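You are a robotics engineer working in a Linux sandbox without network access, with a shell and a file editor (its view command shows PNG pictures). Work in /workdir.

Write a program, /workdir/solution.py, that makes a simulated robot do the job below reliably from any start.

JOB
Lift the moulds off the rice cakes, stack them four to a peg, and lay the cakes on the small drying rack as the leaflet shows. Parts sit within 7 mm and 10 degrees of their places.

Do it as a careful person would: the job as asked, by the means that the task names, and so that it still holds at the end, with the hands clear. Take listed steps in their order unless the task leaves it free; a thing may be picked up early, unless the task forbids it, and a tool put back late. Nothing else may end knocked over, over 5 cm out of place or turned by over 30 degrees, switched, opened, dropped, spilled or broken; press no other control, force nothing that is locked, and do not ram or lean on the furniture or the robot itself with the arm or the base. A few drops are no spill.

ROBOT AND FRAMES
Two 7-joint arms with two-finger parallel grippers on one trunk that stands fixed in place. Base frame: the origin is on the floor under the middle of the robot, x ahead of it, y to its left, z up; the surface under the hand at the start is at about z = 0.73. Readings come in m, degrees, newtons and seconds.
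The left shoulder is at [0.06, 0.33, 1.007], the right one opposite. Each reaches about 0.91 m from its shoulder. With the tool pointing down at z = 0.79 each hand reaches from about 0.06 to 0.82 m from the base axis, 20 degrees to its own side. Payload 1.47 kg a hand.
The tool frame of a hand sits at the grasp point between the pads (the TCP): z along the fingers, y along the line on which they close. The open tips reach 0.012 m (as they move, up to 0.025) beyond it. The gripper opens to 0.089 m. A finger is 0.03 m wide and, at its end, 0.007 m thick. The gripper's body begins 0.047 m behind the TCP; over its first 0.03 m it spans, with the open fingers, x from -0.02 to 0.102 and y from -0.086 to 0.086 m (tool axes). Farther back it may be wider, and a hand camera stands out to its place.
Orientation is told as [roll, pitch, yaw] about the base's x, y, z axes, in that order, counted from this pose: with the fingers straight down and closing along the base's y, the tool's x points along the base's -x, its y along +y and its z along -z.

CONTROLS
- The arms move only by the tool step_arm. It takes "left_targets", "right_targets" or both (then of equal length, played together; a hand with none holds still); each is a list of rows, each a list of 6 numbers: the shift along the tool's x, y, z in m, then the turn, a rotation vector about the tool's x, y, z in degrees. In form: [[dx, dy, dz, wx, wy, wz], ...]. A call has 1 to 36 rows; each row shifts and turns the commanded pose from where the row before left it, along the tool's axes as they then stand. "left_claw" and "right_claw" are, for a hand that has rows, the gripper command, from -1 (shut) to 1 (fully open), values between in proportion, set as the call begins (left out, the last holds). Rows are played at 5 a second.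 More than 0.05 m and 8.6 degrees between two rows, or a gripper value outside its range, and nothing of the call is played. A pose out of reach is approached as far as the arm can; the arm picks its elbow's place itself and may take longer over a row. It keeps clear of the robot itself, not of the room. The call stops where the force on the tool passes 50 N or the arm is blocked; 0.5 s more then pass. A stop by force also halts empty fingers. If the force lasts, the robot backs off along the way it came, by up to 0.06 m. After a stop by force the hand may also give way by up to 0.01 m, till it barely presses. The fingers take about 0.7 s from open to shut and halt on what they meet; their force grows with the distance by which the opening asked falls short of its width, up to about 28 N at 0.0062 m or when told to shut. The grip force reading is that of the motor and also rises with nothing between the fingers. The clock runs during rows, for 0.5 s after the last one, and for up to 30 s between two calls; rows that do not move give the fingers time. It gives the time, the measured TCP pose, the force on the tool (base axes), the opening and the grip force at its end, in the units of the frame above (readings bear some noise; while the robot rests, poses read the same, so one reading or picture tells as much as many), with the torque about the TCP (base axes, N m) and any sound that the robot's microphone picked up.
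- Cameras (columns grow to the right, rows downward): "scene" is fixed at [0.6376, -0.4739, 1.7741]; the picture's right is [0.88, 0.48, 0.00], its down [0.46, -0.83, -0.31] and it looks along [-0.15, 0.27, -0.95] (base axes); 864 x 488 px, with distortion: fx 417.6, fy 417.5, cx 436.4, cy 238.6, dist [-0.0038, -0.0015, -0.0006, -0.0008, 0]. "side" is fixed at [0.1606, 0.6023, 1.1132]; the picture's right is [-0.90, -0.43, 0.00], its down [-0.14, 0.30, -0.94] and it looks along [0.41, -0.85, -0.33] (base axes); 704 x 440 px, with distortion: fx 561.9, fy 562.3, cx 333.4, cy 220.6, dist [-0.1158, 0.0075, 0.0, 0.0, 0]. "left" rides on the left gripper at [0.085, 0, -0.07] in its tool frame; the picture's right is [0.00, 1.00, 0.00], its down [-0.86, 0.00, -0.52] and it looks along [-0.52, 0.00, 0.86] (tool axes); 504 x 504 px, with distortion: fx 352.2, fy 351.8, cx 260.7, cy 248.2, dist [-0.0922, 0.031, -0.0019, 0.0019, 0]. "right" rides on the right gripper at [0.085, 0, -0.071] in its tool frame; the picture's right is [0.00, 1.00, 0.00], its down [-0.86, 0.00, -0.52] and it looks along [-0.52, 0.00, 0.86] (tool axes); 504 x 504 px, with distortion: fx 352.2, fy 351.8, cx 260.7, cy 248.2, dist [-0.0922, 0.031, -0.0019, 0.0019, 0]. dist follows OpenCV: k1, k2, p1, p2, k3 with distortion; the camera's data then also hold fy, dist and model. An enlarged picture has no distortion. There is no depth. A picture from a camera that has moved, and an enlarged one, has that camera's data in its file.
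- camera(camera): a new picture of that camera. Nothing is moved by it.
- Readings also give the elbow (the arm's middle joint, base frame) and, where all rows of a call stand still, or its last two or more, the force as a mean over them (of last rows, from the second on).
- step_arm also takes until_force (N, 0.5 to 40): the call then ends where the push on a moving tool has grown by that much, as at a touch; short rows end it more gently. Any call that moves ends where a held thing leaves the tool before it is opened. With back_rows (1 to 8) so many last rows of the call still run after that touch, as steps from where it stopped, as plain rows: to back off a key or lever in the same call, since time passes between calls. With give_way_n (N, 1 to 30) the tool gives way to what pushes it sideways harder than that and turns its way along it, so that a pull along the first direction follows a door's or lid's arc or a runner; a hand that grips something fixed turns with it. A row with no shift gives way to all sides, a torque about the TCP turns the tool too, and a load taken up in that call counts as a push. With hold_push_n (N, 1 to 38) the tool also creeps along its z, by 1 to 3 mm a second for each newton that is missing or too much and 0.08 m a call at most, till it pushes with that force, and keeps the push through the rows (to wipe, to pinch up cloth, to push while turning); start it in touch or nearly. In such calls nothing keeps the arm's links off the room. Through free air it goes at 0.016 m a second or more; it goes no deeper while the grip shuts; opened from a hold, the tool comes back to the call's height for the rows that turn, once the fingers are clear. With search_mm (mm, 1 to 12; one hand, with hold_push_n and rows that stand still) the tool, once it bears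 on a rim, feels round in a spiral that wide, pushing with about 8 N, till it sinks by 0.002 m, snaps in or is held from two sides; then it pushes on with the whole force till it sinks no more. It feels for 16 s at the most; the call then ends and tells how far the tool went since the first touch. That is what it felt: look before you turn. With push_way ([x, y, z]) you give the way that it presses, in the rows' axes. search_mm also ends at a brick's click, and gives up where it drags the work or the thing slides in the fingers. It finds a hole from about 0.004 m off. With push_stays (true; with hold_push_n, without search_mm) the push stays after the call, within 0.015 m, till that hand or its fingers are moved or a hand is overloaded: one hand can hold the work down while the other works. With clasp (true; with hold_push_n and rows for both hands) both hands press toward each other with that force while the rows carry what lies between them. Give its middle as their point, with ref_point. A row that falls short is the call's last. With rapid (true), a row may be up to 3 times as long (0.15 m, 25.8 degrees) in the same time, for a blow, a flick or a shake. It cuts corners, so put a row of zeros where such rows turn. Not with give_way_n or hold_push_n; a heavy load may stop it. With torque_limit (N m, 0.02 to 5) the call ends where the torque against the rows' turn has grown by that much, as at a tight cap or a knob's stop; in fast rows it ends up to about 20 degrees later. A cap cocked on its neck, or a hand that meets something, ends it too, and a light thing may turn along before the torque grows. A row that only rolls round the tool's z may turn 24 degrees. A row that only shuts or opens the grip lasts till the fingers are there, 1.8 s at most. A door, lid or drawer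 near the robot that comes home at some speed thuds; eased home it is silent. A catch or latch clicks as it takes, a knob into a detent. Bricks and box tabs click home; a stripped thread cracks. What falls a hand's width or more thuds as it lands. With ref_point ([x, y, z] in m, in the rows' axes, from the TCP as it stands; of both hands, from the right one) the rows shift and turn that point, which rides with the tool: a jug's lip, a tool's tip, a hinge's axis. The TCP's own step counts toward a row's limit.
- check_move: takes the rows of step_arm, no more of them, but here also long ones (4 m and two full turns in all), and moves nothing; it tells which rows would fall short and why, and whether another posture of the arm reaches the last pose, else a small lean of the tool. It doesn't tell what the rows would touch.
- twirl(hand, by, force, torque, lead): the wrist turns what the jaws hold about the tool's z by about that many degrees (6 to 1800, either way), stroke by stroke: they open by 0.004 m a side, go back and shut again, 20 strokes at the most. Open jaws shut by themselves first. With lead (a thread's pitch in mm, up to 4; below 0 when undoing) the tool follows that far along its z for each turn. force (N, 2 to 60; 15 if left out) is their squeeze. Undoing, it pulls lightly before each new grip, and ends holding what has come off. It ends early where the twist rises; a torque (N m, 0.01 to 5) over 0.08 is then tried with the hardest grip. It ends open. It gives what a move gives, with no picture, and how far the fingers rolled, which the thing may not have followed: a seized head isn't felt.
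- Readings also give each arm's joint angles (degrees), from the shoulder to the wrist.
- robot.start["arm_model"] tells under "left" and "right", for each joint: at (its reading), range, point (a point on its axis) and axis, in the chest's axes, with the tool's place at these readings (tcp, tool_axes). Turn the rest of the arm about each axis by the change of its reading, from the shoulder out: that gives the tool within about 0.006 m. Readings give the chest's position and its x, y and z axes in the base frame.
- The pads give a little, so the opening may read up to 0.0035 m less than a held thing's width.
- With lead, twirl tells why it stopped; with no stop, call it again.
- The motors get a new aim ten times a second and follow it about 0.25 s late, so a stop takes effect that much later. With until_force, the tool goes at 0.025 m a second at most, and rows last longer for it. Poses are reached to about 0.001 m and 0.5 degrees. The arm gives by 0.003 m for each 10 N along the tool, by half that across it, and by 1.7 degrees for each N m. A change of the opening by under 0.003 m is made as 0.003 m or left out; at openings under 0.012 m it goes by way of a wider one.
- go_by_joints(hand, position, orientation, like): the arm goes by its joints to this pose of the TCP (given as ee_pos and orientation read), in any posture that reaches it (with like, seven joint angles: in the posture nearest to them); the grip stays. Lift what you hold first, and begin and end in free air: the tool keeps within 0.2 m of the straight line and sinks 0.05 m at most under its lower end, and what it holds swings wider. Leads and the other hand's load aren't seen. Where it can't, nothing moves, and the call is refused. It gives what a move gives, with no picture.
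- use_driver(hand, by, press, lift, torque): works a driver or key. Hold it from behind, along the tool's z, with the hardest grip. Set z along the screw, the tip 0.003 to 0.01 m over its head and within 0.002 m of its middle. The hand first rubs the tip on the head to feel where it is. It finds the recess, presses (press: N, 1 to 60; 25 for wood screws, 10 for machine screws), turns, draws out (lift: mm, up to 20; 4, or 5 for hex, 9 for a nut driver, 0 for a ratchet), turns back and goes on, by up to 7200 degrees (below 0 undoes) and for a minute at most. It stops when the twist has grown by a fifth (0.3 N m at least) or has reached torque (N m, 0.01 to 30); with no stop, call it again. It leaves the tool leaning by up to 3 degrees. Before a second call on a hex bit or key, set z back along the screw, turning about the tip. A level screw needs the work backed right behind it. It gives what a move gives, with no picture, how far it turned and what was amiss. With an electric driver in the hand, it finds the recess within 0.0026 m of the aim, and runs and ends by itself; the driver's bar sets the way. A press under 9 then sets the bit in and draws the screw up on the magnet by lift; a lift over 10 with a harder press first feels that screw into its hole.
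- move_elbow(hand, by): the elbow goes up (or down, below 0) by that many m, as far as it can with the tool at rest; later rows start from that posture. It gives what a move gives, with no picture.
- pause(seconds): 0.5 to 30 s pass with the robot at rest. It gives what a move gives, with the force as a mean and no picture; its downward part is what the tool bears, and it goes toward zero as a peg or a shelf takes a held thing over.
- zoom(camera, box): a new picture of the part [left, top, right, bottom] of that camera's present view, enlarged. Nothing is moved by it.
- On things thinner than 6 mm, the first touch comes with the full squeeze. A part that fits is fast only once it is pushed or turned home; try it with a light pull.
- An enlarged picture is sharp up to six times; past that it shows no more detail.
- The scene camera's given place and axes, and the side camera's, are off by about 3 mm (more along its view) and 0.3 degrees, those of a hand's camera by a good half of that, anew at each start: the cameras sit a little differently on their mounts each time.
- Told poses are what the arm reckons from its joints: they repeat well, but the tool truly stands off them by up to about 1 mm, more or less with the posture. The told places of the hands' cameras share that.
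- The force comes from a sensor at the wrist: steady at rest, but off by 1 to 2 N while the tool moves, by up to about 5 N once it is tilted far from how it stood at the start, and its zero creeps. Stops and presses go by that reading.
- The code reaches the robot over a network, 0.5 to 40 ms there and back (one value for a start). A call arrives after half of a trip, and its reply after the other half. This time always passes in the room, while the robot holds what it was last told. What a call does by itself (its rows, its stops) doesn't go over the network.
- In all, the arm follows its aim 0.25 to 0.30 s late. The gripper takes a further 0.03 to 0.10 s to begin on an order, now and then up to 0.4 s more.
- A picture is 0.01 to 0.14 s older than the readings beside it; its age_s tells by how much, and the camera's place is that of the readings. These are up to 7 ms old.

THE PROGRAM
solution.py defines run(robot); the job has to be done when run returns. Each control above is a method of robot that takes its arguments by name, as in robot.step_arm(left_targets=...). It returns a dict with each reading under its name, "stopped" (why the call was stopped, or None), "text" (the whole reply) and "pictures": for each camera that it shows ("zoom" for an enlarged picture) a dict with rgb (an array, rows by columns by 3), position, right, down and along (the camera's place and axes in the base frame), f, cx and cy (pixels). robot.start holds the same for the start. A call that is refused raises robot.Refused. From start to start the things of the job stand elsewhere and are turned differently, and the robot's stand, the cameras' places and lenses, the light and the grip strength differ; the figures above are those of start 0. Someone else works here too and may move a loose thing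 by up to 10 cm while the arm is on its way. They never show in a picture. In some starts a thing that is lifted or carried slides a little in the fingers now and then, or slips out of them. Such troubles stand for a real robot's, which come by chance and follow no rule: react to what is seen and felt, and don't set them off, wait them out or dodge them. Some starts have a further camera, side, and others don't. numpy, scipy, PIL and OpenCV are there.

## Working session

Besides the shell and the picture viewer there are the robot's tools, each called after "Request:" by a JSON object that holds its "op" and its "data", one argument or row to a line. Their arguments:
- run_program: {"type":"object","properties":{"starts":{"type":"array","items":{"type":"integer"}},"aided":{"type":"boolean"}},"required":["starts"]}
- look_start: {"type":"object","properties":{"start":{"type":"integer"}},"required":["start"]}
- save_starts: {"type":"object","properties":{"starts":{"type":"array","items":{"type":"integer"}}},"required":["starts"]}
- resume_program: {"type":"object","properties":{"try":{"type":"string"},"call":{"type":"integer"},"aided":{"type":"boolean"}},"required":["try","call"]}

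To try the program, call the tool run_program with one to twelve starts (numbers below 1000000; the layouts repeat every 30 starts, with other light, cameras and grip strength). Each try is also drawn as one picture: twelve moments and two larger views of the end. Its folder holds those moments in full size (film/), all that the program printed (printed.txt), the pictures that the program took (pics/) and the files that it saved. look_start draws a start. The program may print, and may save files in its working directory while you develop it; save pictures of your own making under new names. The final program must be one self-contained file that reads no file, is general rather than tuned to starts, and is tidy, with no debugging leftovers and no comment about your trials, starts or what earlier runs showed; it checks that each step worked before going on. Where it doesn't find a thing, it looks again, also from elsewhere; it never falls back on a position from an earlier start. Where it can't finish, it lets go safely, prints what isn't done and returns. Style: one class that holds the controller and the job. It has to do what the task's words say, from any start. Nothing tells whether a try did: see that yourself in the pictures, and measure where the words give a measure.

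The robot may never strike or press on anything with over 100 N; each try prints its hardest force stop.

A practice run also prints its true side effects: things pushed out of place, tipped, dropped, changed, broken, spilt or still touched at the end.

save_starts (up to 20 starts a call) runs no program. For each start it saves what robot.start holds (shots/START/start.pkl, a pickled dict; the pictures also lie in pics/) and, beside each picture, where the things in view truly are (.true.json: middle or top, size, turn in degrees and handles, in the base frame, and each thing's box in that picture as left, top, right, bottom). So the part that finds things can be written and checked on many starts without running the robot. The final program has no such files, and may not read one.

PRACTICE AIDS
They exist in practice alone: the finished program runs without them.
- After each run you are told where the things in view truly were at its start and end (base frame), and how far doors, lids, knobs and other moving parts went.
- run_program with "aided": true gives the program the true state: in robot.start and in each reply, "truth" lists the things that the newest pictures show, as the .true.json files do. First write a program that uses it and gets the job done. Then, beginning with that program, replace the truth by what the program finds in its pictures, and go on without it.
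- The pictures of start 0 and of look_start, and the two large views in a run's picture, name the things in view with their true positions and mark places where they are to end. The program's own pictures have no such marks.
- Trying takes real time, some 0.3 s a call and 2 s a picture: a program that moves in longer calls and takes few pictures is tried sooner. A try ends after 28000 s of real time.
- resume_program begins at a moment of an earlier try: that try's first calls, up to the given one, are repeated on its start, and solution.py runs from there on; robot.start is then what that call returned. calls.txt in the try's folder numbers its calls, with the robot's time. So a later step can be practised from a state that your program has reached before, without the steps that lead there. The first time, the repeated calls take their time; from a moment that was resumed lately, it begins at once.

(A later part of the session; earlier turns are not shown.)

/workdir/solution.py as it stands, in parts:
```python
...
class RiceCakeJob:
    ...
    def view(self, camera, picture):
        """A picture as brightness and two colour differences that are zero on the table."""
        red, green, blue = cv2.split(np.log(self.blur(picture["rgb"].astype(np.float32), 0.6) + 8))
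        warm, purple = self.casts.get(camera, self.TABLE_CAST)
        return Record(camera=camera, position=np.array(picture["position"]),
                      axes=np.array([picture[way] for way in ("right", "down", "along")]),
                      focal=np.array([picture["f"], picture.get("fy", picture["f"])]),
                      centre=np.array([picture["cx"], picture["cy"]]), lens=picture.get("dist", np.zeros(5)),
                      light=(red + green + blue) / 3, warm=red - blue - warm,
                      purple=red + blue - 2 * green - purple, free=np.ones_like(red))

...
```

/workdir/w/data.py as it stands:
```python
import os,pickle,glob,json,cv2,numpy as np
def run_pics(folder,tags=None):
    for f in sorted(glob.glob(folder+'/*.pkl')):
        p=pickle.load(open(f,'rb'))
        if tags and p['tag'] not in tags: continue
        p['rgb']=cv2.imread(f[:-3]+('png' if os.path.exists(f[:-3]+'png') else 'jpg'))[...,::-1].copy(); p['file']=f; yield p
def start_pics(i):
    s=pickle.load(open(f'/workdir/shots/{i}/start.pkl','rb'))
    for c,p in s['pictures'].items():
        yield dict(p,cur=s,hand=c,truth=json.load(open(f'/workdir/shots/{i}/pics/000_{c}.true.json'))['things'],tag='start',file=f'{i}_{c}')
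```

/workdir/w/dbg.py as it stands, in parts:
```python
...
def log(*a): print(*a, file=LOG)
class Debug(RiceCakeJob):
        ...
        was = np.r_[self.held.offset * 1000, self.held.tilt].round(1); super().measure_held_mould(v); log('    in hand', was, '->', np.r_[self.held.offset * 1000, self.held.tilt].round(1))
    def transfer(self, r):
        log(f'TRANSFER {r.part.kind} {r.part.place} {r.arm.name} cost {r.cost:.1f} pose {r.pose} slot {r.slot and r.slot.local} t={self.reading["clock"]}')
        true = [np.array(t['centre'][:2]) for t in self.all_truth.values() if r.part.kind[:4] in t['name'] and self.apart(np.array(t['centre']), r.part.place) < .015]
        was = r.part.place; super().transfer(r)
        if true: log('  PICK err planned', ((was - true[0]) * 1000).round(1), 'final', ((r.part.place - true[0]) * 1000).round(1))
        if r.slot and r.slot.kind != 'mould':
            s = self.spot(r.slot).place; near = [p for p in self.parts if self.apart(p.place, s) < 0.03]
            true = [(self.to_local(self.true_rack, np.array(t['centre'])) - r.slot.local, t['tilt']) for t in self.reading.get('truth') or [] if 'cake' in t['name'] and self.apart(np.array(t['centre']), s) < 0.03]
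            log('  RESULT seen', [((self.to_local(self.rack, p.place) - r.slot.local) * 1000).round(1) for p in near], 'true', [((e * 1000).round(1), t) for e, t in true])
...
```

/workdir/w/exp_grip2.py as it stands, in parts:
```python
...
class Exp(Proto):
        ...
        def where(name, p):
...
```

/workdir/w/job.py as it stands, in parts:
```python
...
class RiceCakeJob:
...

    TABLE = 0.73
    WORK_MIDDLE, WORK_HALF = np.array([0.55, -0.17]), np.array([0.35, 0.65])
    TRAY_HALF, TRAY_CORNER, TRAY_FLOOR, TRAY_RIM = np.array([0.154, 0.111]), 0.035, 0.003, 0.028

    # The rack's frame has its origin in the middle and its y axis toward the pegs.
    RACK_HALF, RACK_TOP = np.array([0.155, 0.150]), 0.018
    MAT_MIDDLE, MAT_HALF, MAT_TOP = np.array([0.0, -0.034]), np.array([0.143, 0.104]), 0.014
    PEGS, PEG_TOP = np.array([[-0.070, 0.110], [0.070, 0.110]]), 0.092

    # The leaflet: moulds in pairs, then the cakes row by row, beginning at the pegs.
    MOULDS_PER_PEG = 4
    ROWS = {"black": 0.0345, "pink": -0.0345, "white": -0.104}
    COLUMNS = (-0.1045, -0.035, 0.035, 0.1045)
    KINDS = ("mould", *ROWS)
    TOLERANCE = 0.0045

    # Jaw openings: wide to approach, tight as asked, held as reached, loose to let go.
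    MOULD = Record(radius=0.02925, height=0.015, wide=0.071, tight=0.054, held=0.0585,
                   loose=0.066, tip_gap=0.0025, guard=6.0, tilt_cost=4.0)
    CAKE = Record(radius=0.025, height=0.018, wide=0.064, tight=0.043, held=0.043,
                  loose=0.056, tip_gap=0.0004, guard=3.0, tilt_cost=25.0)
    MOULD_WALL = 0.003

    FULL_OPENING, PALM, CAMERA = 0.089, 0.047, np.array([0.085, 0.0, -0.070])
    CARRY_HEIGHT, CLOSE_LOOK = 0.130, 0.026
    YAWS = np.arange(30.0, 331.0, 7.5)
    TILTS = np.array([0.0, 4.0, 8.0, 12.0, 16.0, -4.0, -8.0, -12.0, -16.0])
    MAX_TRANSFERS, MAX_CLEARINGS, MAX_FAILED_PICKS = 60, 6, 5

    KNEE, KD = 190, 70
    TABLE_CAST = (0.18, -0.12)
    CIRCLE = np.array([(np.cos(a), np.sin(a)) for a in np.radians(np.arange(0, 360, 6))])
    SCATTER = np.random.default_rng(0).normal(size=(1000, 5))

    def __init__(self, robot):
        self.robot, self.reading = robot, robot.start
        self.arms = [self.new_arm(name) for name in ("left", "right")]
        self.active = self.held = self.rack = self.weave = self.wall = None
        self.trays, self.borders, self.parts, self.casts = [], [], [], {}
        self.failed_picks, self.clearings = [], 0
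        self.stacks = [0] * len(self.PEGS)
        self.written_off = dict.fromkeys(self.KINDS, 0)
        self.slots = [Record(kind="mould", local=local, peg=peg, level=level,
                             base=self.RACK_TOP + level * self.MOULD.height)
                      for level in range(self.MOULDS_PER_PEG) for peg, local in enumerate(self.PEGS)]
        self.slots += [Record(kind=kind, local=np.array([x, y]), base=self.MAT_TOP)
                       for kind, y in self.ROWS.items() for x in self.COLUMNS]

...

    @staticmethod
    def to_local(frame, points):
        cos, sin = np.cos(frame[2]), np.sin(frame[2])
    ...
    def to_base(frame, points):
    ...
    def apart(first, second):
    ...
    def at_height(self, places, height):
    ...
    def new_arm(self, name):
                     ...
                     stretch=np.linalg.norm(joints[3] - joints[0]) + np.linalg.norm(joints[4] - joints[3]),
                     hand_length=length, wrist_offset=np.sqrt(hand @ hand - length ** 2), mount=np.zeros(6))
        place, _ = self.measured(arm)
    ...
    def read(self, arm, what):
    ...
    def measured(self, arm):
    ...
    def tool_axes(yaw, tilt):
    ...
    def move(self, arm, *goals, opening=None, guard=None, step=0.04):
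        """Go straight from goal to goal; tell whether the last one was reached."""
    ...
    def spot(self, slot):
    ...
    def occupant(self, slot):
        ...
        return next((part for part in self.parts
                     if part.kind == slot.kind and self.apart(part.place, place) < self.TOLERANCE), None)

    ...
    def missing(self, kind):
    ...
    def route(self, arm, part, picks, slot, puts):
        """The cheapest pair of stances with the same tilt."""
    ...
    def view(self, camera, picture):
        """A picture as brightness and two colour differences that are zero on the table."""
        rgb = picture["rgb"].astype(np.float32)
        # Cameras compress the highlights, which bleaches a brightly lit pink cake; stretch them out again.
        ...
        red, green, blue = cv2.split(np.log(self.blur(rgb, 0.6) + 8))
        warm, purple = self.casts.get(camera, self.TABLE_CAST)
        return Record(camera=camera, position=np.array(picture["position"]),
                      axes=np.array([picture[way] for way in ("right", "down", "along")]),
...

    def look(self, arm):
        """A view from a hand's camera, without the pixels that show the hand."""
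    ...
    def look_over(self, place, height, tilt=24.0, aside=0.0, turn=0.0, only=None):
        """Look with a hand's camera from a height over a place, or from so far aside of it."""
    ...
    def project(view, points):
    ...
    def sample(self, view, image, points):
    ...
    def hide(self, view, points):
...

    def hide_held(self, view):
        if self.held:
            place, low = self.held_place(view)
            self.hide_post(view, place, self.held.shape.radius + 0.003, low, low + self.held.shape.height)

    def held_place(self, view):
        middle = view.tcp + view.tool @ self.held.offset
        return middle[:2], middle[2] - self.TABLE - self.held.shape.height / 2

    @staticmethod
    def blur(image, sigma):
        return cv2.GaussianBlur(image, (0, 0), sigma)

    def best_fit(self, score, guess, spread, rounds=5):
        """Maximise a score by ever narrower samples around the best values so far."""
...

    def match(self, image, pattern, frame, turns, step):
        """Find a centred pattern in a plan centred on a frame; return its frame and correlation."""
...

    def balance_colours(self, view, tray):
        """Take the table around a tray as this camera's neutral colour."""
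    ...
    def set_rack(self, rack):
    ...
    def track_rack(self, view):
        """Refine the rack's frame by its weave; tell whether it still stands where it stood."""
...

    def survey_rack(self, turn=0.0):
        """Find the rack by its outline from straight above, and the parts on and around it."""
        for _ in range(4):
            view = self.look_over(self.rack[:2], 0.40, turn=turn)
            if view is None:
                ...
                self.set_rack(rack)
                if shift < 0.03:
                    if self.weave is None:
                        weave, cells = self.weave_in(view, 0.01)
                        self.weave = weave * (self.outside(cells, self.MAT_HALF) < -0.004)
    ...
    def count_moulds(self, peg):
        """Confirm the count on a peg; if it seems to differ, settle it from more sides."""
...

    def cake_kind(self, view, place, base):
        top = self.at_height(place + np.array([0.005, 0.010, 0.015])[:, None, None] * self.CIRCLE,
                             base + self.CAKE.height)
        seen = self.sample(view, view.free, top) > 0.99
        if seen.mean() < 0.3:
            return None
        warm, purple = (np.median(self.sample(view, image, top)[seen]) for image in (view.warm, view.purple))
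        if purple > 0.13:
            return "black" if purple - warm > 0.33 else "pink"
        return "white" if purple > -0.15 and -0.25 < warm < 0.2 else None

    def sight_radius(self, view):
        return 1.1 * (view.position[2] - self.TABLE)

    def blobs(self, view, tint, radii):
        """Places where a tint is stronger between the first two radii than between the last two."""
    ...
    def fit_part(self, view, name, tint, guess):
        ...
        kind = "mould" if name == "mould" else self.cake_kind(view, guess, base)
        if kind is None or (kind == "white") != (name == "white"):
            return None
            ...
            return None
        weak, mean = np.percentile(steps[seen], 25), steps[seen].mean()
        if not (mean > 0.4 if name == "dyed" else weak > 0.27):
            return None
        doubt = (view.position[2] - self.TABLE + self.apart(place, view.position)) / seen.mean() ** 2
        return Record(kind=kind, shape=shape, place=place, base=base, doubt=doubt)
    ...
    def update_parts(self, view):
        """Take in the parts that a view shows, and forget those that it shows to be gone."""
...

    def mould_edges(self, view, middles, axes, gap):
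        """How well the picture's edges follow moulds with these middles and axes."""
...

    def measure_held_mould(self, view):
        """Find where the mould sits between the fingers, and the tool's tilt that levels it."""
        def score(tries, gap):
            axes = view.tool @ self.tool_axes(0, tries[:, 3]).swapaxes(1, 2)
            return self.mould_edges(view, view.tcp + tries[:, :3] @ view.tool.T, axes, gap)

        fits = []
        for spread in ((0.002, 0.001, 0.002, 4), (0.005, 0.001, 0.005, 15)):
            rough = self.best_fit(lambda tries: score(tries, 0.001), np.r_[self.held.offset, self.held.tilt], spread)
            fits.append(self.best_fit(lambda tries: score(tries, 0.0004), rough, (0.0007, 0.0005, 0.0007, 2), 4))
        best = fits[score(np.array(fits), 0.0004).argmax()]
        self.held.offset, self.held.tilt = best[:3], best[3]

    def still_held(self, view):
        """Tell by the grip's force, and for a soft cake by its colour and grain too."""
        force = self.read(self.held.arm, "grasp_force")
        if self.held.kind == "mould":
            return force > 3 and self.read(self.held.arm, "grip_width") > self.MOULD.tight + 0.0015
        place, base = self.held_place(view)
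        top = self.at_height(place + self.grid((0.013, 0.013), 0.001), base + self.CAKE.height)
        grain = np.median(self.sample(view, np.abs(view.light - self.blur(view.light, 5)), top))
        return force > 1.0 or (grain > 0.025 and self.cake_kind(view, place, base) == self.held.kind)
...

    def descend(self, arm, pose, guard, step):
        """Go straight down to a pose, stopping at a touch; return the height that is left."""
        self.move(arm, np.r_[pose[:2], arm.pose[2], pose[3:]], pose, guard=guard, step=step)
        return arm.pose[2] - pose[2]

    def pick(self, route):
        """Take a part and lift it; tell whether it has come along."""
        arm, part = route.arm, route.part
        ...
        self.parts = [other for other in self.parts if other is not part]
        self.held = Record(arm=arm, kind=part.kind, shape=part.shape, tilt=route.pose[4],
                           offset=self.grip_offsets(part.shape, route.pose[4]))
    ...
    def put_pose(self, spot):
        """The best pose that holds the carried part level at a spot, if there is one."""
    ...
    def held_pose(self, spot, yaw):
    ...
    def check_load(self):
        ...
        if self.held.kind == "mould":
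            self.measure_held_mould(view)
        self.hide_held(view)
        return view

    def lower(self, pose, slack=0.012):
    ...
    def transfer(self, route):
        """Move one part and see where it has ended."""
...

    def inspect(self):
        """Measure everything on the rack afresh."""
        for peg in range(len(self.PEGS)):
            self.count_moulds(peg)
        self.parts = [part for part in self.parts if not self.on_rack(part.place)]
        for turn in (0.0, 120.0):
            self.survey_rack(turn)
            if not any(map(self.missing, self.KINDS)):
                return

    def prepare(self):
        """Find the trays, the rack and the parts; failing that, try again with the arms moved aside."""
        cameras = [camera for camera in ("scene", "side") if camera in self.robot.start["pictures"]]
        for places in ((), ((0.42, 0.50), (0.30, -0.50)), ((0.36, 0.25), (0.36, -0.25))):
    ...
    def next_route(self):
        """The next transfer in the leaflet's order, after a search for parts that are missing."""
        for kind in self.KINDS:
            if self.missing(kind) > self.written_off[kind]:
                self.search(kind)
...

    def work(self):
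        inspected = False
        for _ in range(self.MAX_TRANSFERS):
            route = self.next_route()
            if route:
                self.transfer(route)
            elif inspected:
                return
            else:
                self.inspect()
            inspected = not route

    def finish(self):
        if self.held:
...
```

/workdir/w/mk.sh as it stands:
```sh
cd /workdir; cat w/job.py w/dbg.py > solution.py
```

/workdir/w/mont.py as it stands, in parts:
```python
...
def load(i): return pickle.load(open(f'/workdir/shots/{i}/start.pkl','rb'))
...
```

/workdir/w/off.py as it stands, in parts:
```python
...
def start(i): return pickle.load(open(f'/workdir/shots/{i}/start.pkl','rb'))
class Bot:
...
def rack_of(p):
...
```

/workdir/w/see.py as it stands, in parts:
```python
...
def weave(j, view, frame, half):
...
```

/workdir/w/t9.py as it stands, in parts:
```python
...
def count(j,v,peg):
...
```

```bash
cd /workdir && python3 - <<'E'
s=open('w/job.py').read()
def rep(a,b,n=1):
    global s
    assert s.count(a)==n,(s.count(a),a)
    s=s.replace(a,b)
def between(a,b,new):
    global s
    i=s.index(a); k=s.index(b,i)
    s=s[:i]+new+s[k:]
between('        rgb = picture["rgb"].astype','        warm, purple = self.casts','''        red, green, blue = cv2.split(np.log(self.blur(picture["rgb"].astype(np.float32), 0.6) + 8))
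''')
rep("    KNEE, KD = 190, 70\n","")
between("    def cake_kind(","    def sight_radius",'''    def cake_kind(self, view, place, base):
        """A cake's colour, taken between the grains, where bright light does not bleach it."""
        top = self.at_height(place + np.linspace(0.003, 0.015, 7)[:, None, None] * self.CIRCLE,
                             base + self.CAKE.height)
        seen = self.sample(view, view.free, top) > 0.99
        if seen.mean() < 0.3:
            return None
        light, warm, purple = (self.sample(view, image, top)[seen] for image in (view.light, view.warm, view.purple))
        shaded = light <= max(np.percentile(light, 15), 5.25)
        warm, purple = np.median(warm[shaded]), np.median(purple[shaded])
        if purple > 0.13:
            return "black" if purple - warm > 0.33 else "pink"
        return "white" if purple > -0.15 and -0.25 < warm < 0.25 else None

''')
rep("""        if kind is None or (kind == "white") != (name == "white"):""","""        if (name, kind) not in self.TINTED:""")
rep("""        weak, mean = np.percentile(steps[seen], 25), steps[seen].mean()
        if not (mean > 0.4 if name == "dyed" else weak > 0.27):
            return None
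""","""        least_quartile, least_mean = self.CONTRASTS[name]
        if np.percentile(steps[seen], 25) < least_quartile or steps[seen].mean() < least_mean:
            return None
""")
rep("""    TABLE_CAST = (0.18, -0.12)
""","""    # Which parts show in which tint, and the contrast (lower quartile, mean) their outlines need there.
    TINTED = {("dyed", "black"), ("dyed", "pink"), ("white", "pink"), ("white", "white"), ("mould", "mould")}
    CONTRASTS = {"dyed": (-1.0, 0.4), "white": (0.27, 0.4), "mould": (0.27, 0.6)}
    TABLE_CAST = (0.18, -0.12)

""")
# lag compensation
between("    def descend(","    def pick(",'''    def descend(self, arm, pose, guard, step):
        """Go straight down to a pose, allowing for the arm's sag and stopping at a touch; return the height left."""
        aim = pose + np.r_[arm.pose[:3] - self.measured(arm)[0], 0, 0]
        self.move(arm, np.r_[aim[:2], arm.pose[2], aim[3:]], aim, guard=guard, step=step)
        return self.measured(arm)[0][2] - pose[2]

''')
rep("tip_gap=0.0004","tip_gap=0.0008")
# in-hand measurement
between("    def measure_held_mould(","    def still_held",'''    def measure_held_mould(self, view):
        """Find where the mould sits between the fingers, and the tool's tilt that levels it."""
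        def score(tries, gap):
            axes = view.tool @ self.tool_axes(0, tries[:, 3]).swapaxes(1, 2)
            return self.mould_edges(view, view.tcp + tries[:, :3] @ view.tool.T, axes, gap)

        def fit(guess):
            rough = self.best_fit(lambda tries: score(tries, 0.001), guess, (0.003, 0.001, 0.003, 6))
            return self.best_fit(lambda tries: score(tries, 0.0004), rough, (0.0007, 0.0005, 0.0007, 2), 4)

        held = self.held
        expected = np.r_[held.offset, held.tilt]
        fits = np.array([fit(expected + (0, 0, 0, turn)) for turn in (0, -16, 16, -32, 32)])
        best = fits[score(fits, 0.0004).argmax()]
        # A freshly taken mould usually sits as it was gripped, so the typical difference is the camera's error.
        if held.fresh:
            held.arm.fit_errors.append(np.clip(best - expected, -self.FIT_ERROR, self.FIT_ERROR))
        best = best - np.median(held.arm.fit_errors, 0)
        held.offset, held.tilt, held.fresh = best[:3], best[3], False

''')
rep("mount=np.zeros(6))","mount=np.zeros(6),\n                     fit_errors=[])")
rep("shape=part.shape, tilt=route.pose[4],","shape=part.shape, tilt=route.pose[4], fresh=True,")
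rep("""    TABLE_CAST = (0.18, -0.12)
""","""    TABLE_CAST = (0.18, -0.12)
    FIT_ERROR = np.array([0.003, 0.003, 0.003, 2.5])
""")
# edge refinement of the rack
rep("""    def balance_colours(""","""    def refine_rack(self, view):
        \"\"\"Fit the rack's frame finely to its four outer edges.\"\"\"
        normals = np.array([(1, 0), (-1, 0), (0, 1), (0, -1)])[:, None]
        edges = self.RACK_HALF * (normals + np.linspace(-0.95, 0.95, 40)[:, None] * normals[..., ::-1])
        colours = np.dstack([view.light, view.warm, view.purple])

        def score(frames):
            inner, outer = (self.sample(view, colours, self.at_height(
                np.array([self.to_base(frame, edges + gap * normals) for frame in frames]), self.RACK_TOP))
                for gap in (-0.0012, 0.0012))
            return np.tanh(np.linalg.norm(inner - outer, axis=-1) / 0.5).mean((1, 2))

        self.set_rack(self.best_fit(score, self.rack, (0.001, 0.001, 0.005)))

    def balance_colours(""")
rep("""                if shift < 0.03:
                    if self.weave is None:""","""                if shift < 0.03:
                    self.refine_rack(view)
                    if self.weave is None:""")
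# inspection and work
rep("    TOLERANCE = 0.0045\n","    TOLERANCES = (0.0045, 0.005, 0.0055)\n")
rep("< self.TOLERANCE), None)","< self.tolerance), None)")
rep("        self.failed_picks, self.clearings = [], 0\n","        self.failed_picks, self.transfers, self.clearings = [], 0, 0\n        self.tolerance = self.TOLERANCES[0]\n")
rep("""        self.written_off = dict.fromkeys(self.KINDS, 0)
""","""        self.written_off = {}
""")
rep("self.missing(kind) > self.written_off[kind]","self.missing(kind) > self.written_off.get(kind, 0)")
between("    def inspect(self):","    def prepare(",'''    def inspect(self):
        """Measure everything on the rack afresh."""
        self.survey_rack()
        for peg in range(len(self.PEGS)):
            self.count_moulds(peg)
        for part in self.parts:
            part.doubt = np.inf
        for side in (-0.07, 0.07):
            view = self.look_over(self.to_base(self.rack, self.MAT_MIDDLE + (side, 0)), 0.24)
            if view and self.track_rack(view):
                self.update_parts(view)

''')
between("    def work(self):","    def finish(",'''    def work(self):
        """Do the job, inspect it, and mend what is wanting, less fussily in each round."""
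        for tolerance in self.TOLERANCES:
            self.tolerance, self.written_off = tolerance, {}
            while self.transfers < self.MAX_TRANSFERS and (route := self.next_route()):
                self.transfers += 1
                self.transfer(route)
            self.inspect()
            if not any(map(self.open_slots, self.KINDS)):
                return

''')
rep("def survey_rack(self, turn=0.0):","def survey_rack(self):")
rep("""        for _ in range(4):
            view = self.look_over(self.rack[:2], 0.40""","""        turn = 0.0
        for _ in range(4):
            view = self.look_over(self.rack[:2], 0.40""")
open('w/job.py','w').write(s)
E
awk 'length>120' w/job.py; cd w; cat > u12.py <<'E'
from off import *
np.set_printoptions(precision=1)
for p in run_pics('/workdir/runs/013_start9',('check_load',)):
    if int(p['file'].split('/')[-1][:3])>22: break
    j=J(Bot(start(9))); vars(j).update(p['state']); v=seen(j,p)
    j.held.offset=np.array([0,0,.0167]); j.held.tilt=0.; j.held.fresh=False; j.held.arm.fit_errors=[np.zeros(4)]
    t=time.time(); j.measure_held_mould(v); t=time.time()-t
    m=[t for t in p['truth'] if 'mould' in t['name'] and np.linalg.norm(np.array(t['centre'])-v.tcp)<.03]
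    sc=j.mould_edges(v,(v.tcp+v.tool@j.held.offset)[None],(v.tool@j.tool_axes(0,j.held.tilt).T)[None],.0004)
    print(p['file'][-18:],j.held.offset*1000,round(j.held.tilt,1),'tool tilt',j.held.arm.pose[4].round(1),m and ((m[0]['centre']-v.tcp)@v.tool*1000,m[0]['tilt']),round(float(sc[0]),2),round(t,1))
E
python3 u12.py; python3 u10.py 013_start14 120 | tail -3; sed -i 's/^for p in run_pics(d,(.transfer.,.approach.,.look_over.)):/&/' u9.py; (OMP_NUM_THREADS=1 python3 u9.py 0 > /tmp/o0 & OMP_NUM_THREADS=1 python3 u9.py 1 >/tmp/o1; wait); cat /tmp/o0 /tmp/o1; python3 - <<'E'
import pickle,numpy as np
np.set_printoptions(precision=2,suppress=True,linewidth=200)
R=sum((pickle.load(open(f'/tmp/R{k}.pkl','rb')) for k in(0,1)),[])
for r in R:
    if not r[3]: print('phantom',r[0],r[1],r[2],r[4],np.array(r[5]),round(r[6],2))
print({k:sum(r[2]==k for r in R) for k in('mould','black','pink','white')})
E
```

```text
010_check_load.pkl [-0.1  0.5 15. ] 1.8 tool tilt 0.0 (array([-2.1,  0.8, 16.5]), 0) 0.5 1.0
011_check_load.pkl [ 0.5  0.5 15.1] 1.8 tool tilt 1.8 (array([-1.6,  0.6, 16.5]), 2) 0.49 0.9
012_check_load.pkl [ 0.5  0.7 13.8] -23.4 tool tilt 1.9 (array([-0.2,  0. , 15.5]), 26) 0.31 1.0
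013_check_load.pkl [-0.3  0.7 14.5] -23.0 tool tilt -7.1 (array([-1. ,  0.5, 16.2]), 17) 0.33 1.0
014_check_load.pkl [ 0.6 -0.1 14.8] -23.4 tool tilt 16.0 (array([-0.5,  0.1, 15.2]), 41) 0.26 0.9
015_check_load.pkl [ 1.2  0.6 13.8] -15.5 tool tilt 16.0 (array([-0.2,  0.1, 15.7]), 34) 0.31 0.9
019_check_load.pkl [ 1.9  0.5 14.3] 1.8 tool tilt 0.0 (array([ 1. ,  0.3, 15.8]), 0) 0.46 0.9
020_check_load.pkl [ 2.   0.5 14.6] 1.9 tool tilt 1.9 (array([ 0.3,  0.5, 16.2]), 2) 0.48 0.9
021_check_load.pkl [ 1.4  0.  13.6] -23.5 tool tilt 1.8 (array([ 0.8,  0.1, 15.6]), 26) 0.32 1.0
022_check_load.pkl [ 0.   0.1 14.3] -23.5 tool tilt -23.3 (array([ 0.3,  0.4, 15.6]), 2) 0.32 1.0
pink [ 0.433 -0.245] 0.03 0.17 1.0 pink [np.float32(5.49), np.float32(-0.07), np.float32(0.13)]
pink [ 0.428 -0.173] 0.39 0.56 1.0 pink [np.float32(5.38), np.float32(0.1), np.float32(0.24)]
white [ 0.363 -0.247] 0.71 1.11 1.0 white [np.float32(5.5), np.float32(-0.07), np.float32(0.03)]
miss 12 111 white [0.468 0.098] 0.13
miss 16 84 mould [ 0.44 -0.44] 0.2
phantom 9 17 mould [ 0.44 -0.24] [0.91 0.97 0.99 0.95 0.75 1.   0.03] 0.2
phantom 9 18 mould [ 0.44 -0.24] [0.71 0.85 0.98 0.91 0.6  1.   0.15] 0.14
{'mould': 237, 'black': 517, 'pink': 526, 'white': 484}
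```

```bash
cd /workdir && cat > w/u4.py <<'E'
from off import *
import glob,os
np.set_printoptions(precision=1)
def disc(j,v,peg):
    h=j.held; axes=v.tool@j.tool_axes(0,h.tilt).T; mid=v.tcp+v.tool@h.offset
    sp=np.pad(j.CIRCLE,((0,0),(0,1)))@axes.T; up=axes[:,2]*.0075
    for a,b in zip(sp,np.roll(sp,1,0)):
        q=j.project(v,np.array([mid+r*s+e*up for r in(.0258,.0297) for s in(a,b) for e in(-1.1,1.1)])); cv2.fillConvexPoly(v.free,cv2.convexHull(q.astype(np.int32)),0)
    v.free=cv2.erode(v.free,np.ones((3,3)))
    col=np.dstack([v.light,v.warm,v.purple])
    def score(P,gap):
        a,b=(j.at_height(P[:,None]+(.0197+s*gap)*j.CIRCLE,j.PEG_TOP) for s in(-1,1))
        seen=j.sample(v,v.free,a)*j.sample(v,v.free,b)
        return (np.tanh(np.linalg.norm(j.sample(v,col,a)-j.sample(v,col,b),axis=-1)/.4)*seen).sum(-1)/(seen.sum(-1)+5)
    r=j.best_fit(lambda P:score(P,.001),peg,(.003,.003)); r=j.best_fit(lambda P:score(P,.0005),r,(.0007,.0007),3)
    return r,score(r[None],.0005)[0]
A=[];ims=[]
for d in sorted(glob.glob(f'/workdir/runs/{sys.argv[1]}_start*')):
    i=int(d.split('start')[1]); out=[]
    for p in run_pics(d,('check_load',)):
        st=p['state']
        if st['held'].kind!='mould': continue
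        j=J(Bot(start(i%30))); vars(j).update(st); j.weave=np.load(d+'/weave.npy')
        v=seen(j,p); tr=rack_of(p); free=v.free.copy()
        if tr is None or j.apart(j.to_base(tr,j.PEGS),v.tcp).min()>.03: continue
        m=[t for t in p['truth'] if 'mould' in t['name'] and np.linalg.norm(np.array(t['centre'])-v.tcp)<.03]
        if not m or m[0]['tilt']>5: continue
        j.held.fresh=False; j.held.arm.fit_errors=[np.zeros(4)]
        j.measure_held_mould(v); j.hide_held(v); j.track_rack(v); v.free=free
        k=j.apart(j.to_base(tr,j.PEGS),v.tcp).argmin(); tp=j.to_base(tr,j.PEGS[k]); wp=j.to_base(j.rack,j.PEGS[k])
        flat=J.tool_axes(j.held.arm.pose[3],0)[:2,:2]; dp,sc=disc(j,v,wp)
        raw=v.tcp+v.tool@j.held.offset; c=np.array(m[0]['centre'])
        res=v.position+(raw-v.position)*(c[2]-v.position[2])/(raw[2]-v.position[2])
        e=lambda peg,mo:((peg-tp)-(mo[:2]-c[:2]))@flat*1000
        out.append(np.r_[e(wp,raw),e(wp,res),e(dp,raw),e(dp,res),sc*10])
        if len(out)==2:
            im=cv2.resize(p['rgb'][...,::-1],None,fx=2,fy=2)
            for q in j.project(v,j.at_height(dp+.0197*j.CIRCLE,j.PEG_TOP)): cv2.circle(im,tuple(np.round(q*2+.5).astype(int)),1,(0,0,255),-1)
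            ims.append(im[350:800,300:750])
    o=np.array(out); A+=out; print(i,len(o),o.mean(0),o.std(0),flush=True)
A=np.array(A); print('mean',A.mean(0),'\nstd',A.std(0),'\nmax',np.abs(A).max(0))
cv2.imwrite('/tmp/a.png',np.vstack([np.hstack(ims[:4]),np.hstack(ims[4:8])]))
E
cd w; python3 u4.py 013
```

```text
10 5 [ 1.3  1.2 -0.3  1.2  2.   0.3  0.4  0.3  5.3] [1.  0.4 0.9 0.4 0.8 0.4 0.8 0.4 0.8]
11 5 [-3.6  0.6 -3.6  0.6 -0.3 -0.1 -0.4 -0.1  5. ] [1.2 1.4 1.2 1.4 0.6 0.7 0.6 0.7 1.1]
12 5 [-0.7 -1.1  0.8 -1.  -1.2 -0.6  0.3 -0.6  5.5] [2.3 0.7 2.2 0.7 0.8 0.5 0.7 0.5 0.8]
13 5 [-0.1  0.3  0.   0.3  1.   0.1  1.1  0.1  5.6] [0.7 0.6 0.7 0.6 0.2 0.5 0.4 0.5 0.6]
14 7 [1.6 1.5 0.6 1.5 1.1 0.7 0.1 0.7 5.1] [0.9 0.6 1.  0.6 0.8 0.5 0.7 0.5 0.6]
15 5 [1.1 1.8 1.5 1.8 0.  1.4 0.3 1.4 5.6] [1.1 0.7 1.2 0.7 0.5 0.5 0.5 0.5 0.7]
16 5 [-0.5 -0.3  1.3 -0.3 -1.6  0.3  0.2  0.3  6. ] [0.4 0.3 0.4 0.3 0.2 0.3 0.4 0.3 0.7]
9 7 [-2.7  1.3 -0.8  1.3 -1.4  0.4  0.5  0.3  5.4] [2.1 1.7 2.6 1.7 0.6 0.7 1.1 0.7 0.7]
mean [-0.4  0.7 -0.1  0.7 -0.1  0.3  0.3  0.3  5.4] 
std [2.3 1.3 2.1 1.3 1.4 0.7 0.8 0.7 0.8] 
max [5.2 2.7 5.4 2.7 3.5 2.  3.2 2.  7. ]
```

```bash
cd /workdir && python3 - <<'E'
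s=open('w/job.py').read()
def rep(a,b,n=1):
    global s
    assert s.count(a)==n,(s.count(a),a)
    s=s.replace(a,b)
def between(a,b,new):
    global s
    i=s.index(a); k=s.index(b,i)
    s=s[:i]+new+s[k:]
between("        return Record(camera=camera,","    def look(self",'''        colours = np.dstack([(red + green + blue) / 3, red - blue - warm, red + blue - 2 * green - purple])
        light, warm, purple = cv2.split(colours)
        return Record(camera=camera, position=np.array(picture["position"]),
                      axes=np.array([picture[way] for way in ("right", "down", "along")]),
                      focal=np.array([picture["f"], picture.get("fy", picture["f"])]),
                      centre=np.array([picture["cx"], picture["cy"]]), lens=picture.get("dist", np.zeros(5)),
                      colours=colours, light=light, warm=warm, purple=purple, free=np.ones_like(light))

''')
between("    def hide_held(self","    @staticmethod\n    def blur",'''    def hide_held(self, view):
        """Leave out the carried part, but not what shows through a mould."""
        if not self.held:
            return
        middle, shape = view.tcp + view.tool @ self.held.offset, self.held.shape
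        axes = view.tool @ self.tool_axes(0, self.held.tilt).T
        spokes, up = self.CIRCLE @ axes[:, :2].T, axes[:, 2] * shape.height / 2
        radii = (shape.radius - self.MOULD_WALL, shape.radius) if shape is self.MOULD else (0, shape.radius + 0.003)
        for pair in zip(spokes, np.roll(spokes, 1, 0)):
            self.hide(view, np.array([middle + radius * spoke + end
                                      for radius in radii for spoke in pair for end in (up, -up)]))

''')
rep("""    def match(self, image""","""    def edge_strength(self, view, points, across):
        \"\"\"How clearly the picture shows edges at the points along the last axis, as far as they are in sight.\"\"\"
        step = self.sample(view, view.colours, points + across) - self.sample(view, view.colours, points - across)
        seen = self.sample(view, view.free, points + across) * self.sample(view, view.free, points - across)
        return (np.tanh(np.linalg.norm(step, axis=-1) / 0.35) * seen).sum(-1) / (seen.sum(-1) + 5)

    def fit_edges(self, strength, guess, spread):
        \"\"\"Fit values to edges, first roughly, then sharply; return them with the edges' strength.\"\"\"
        rough = self.best_fit(lambda tries: strength(tries, 0.001), guess, spread)
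        sharp = self.best_fit(lambda tries: strength(tries, 0.0005), rough, np.divide(spread, 4), 3)
        return sharp, strength(sharp[None], 0.0005)[0]

    def match(self, image""")
between("    def refine_rack(","    def balance_colours(",'''    def refine_rack(self, view):
        """Fit the rack's frame finely to its four outer edges."""
        normals = np.repeat([(1, 0), (-1, 0), (0, 1), (0, -1)], 40, 0)
        edges = self.RACK_HALF * (normals + np.tile(np.linspace(-0.95, 0.95, 40), 4)[:, None] * normals[:, ::-1])
        across = np.pad(self.to_base(self.rack, normals) - self.rack[:2], ((0, 0), (0, 1)))

        def strength(frames):
            points = self.at_height(np.array([self.to_base(frame, edges) for frame in frames]), self.RACK_TOP)
            return self.edge_strength(view, points, 0.0012 * across)

        self.set_rack(self.best_fit(strength, self.rack, (0.001, 0.001, 0.005)))

    def locate_peg(self, view, guess):
        """Where the top of a peg shows through the mould that is held over it."""
        def strength(places, gap):
            rims = self.at_height(places[:, None] + self.PEG_TOP_RADIUS * self.CIRCLE, self.PEG_TOP)
            return self.edge_strength(view, rims, gap * np.pad(self.CIRCLE, ((0, 0), (0, 1))))

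        place, fit = self.fit_edges(strength, guess, (0.003, 0.003))
        return place if fit > 0.3 and self.apart(place, guess) < 0.008 else guess

''')
rep("PEGS, PEG_TOP = np.array([[-0.070, 0.110], [0.070, 0.110]]), 0.092","PEGS, PEG_TOP, PEG_TOP_RADIUS = np.array([[-0.070, 0.110], [0.070, 0.110]]), 0.092, 0.0197")
between("    def mould_edges(","    def still_held(",'''    def measure_held_mould(self, view):
        """Find where the mould sits between the fingers, and the tool's tilt that levels it."""
        def strength(tries, gap):
            middles = (view.tcp + tries[:, :3] @ view.tool.T)[:, None]
            axes = self.tool_axes(0, tries[:, 3]) @ view.tool.T
            spokes, up = self.CIRCLE @ axes[:, :2], axes[:, 2:] * self.MOULD.height / 2
            outer, inner = self.MOULD.radius, self.MOULD.radius - self.MOULD_WALL
            facing = ((view.position - middles - outer * spokes) * spokes).sum(-1, keepdims=True) > 0
            return sum(self.edge_strength(view, middles + end + radius * spokes, gap * spokes)
                       for radius, end in ((outer, up), (inner, up), (np.where(facing, outer, inner), -up)))

        held = self.held
        expected = np.r_[held.offset, held.tilt]
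        best, _ = max((self.fit_edges(strength, expected + (0, 0, 0, turn), (0.003, 0.001, 0.003, 6))
                       for turn in (0, -16, 16, -32, 32)), key=lambda fit: fit[1])
        # A freshly taken mould usually sits as it was gripped, so the typical difference is the camera's error.
        if held.fresh:
            held.arm.fit_errors.append(np.clip(best - expected, -self.FIT_ERROR, self.FIT_ERROR))
        held.offset, held.tilt = best[:3], best[3]
        self.hide_held(view)
        best = best - np.median(held.arm.fit_errors, 0)
        held.offset, held.tilt, held.fresh = best[:3], best[3], False

''')
rep("""        place, base = self.held_place(view)
""","""        middle = view.tcp + view.tool @ self.held.offset
        place, base = middle[:2], middle[2] - self.TABLE - self.CAKE.height / 2
""")
rep("""            self.measure_held_mould(view)
        self.hide_held(view)
""","""            self.measure_held_mould(view)
        else:
            self.hide_held(view)
""")
rep("""            self.update_parts(view)
            pose = self.held_pose(self.spot(slot), pose[3])
            if self.put_pose(self.spot(slot)) is None or""","""            spot = self.spot(slot)
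            if slot.kind == "mould":
                spot.place = self.locate_peg(view, spot.place)
            self.update_parts(view)
            pose = self.held_pose(spot, pose[3])
            if self.put_pose(spot) is None or""")
open('w/job.py','w').write(s)
d=open('w/dbg.py').read()
d=d.replace("    def transfer(self, r):","""    def locate_peg(self, v, g):
        r = super().locate_peg(v, g); log('    peg top', ((r - g) * 1000).round(1), 'NOT FOUND' if r is g else ''); return r
    def transfer(self, r):""")
open('w/dbg.py','w').write(d)
u=open('w/u4.py').read()
u=u.replace("j.measure_held_mould(v); j.hide_held(v); j.track_rack(v); v.free=free","j.measure_held_mould(v); j.track_rack(v)").replace("dp,sc=disc(j,v,wp)","dp=j.locate_peg(v,wp); sc=dp is not wp")
open('w/u4.py','w').write(u)
u=open('w/u12.py').read()
u=u.replace("sc=j.mould_edges(v,(v.tcp+v.tool@j.held.offset)[None],(v.tool@j.tool_axes(0,j.held.tilt).T)[None],.0004)","sc=[0]")
open('w/u12.py','w').write(u)
E
awk 'length>120' w/job.py; cd w; (python3 u12.py > /tmp/o0 &  python3 u4.py 013; wait; cat /tmp/o0)
```

```text
10 5 [ 1.1  1.3 -0.3  1.3  1.1  1.3 -0.3  1.3  0. ] [1.  0.4 0.9 0.4 1.  0.4 0.9 0.4 0. ]
11 5 [-3.7  0.6 -3.7  0.6 -3.7  0.6 -3.7  0.6  0. ] [1.3 1.4 1.2 1.4 1.3 1.4 1.2 1.4 0. ]
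12 5 [-0.9 -1.1  0.8 -1.1 -0.9 -1.1  0.8 -1.1  0. ] [2.1 0.6 2.2 0.7 2.1 0.6 2.2 0.7 0. ]
13 5 [-0.2  0.3 -0.   0.3 -0.2  0.3 -0.   0.3  0. ] [0.6 0.6 0.7 0.6 0.6 0.6 0.7 0.6 0. ]
14 7 [1.5 1.5 0.6 1.5 1.5 1.5 0.6 1.5 0. ] [0.9 0.6 1.  0.6 0.9 0.6 1.  0.6 0. ]
15 5 [1.1 1.8 1.5 1.8 1.1 1.8 1.5 1.8 0. ] [1.  0.7 1.2 0.7 1.  0.7 1.2 0.7 0. ]
16 5 [-0.7 -0.3  1.3 -0.3 -0.7 -0.3  1.3 -0.3  0. ] [0.4 0.3 0.4 0.3 0.4 0.3 0.4 0.3 0. ]
9 7 [-2.9  1.2 -0.7  1.1 -2.7  1.  -0.6  0.9  1.4] [2.  1.6 2.6 1.6 2.1 1.6 2.9 1.6 3.5]
mean [-0.6  0.7 -0.1  0.7 -0.6  0.7 -0.   0.7  0.2] 
std [2.3 1.3 2.1 1.3 2.3 1.3 2.2 1.3 1.5] 
max [ 5.2  2.7  5.4  2.7  5.2  2.7  5.4  2.7 10. ]
010_check_load.pkl [ 0.1  0.6 14.8] 1.6 tool tilt 0.0 (array([-2.1,  0.8, 16.5]), 0) 0.0 1.1
011_check_load.pkl [ 0.5  0.5 15.2] 1.9 tool tilt 1.8 (array([-1.6,  0.6, 16.5]), 2) 0.0 1.1
012_check_load.pkl [ 1.1  0.8 13.1] -23.5 tool tilt 1.9 (array([-0.2,  0. , 15.5]), 26) 0.0 1.3
013_check_load.pkl [ 0.6  0.9 13.5] -23.3 tool tilt -7.1 (array([-1. ,  0.5, 16.2]), 17) 0.0 1.2
014_check_load.pkl [6.8 0.2 0.5] 33.5 tool tilt 16.0 (array([-0.5,  0.1, 15.2]), 41) 0.0 1.0
015_check_load.pkl [ 2.1  0.4 12.6] -16.5 tool tilt 16.0 (array([-0.2,  0.1, 15.7]), 34) 0.0 1.0
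019_check_load.pkl [ 3.4  0.5 12. ] 1.6 tool tilt 0.0 (array([ 1. ,  0.3, 15.8]), 0) 0.0 1.1
020_check_load.pkl [ 2.6  0.5 14.1] 1.3 tool tilt 1.9 (array([ 0.3,  0.5, 16.2]), 2) 0.0 1.0
021_check_load.pkl [ 2.   0.3 12.9] -23.8 tool tilt 1.8 (array([ 0.8,  0.1, 15.6]), 26) 0.0 1.0
022_check_load.pkl [ 0.6  0.5 13.5] -23.8 tool tilt -23.3 (array([ 0.3,  0.4, 15.6]), 2) 0.0 1.0
```

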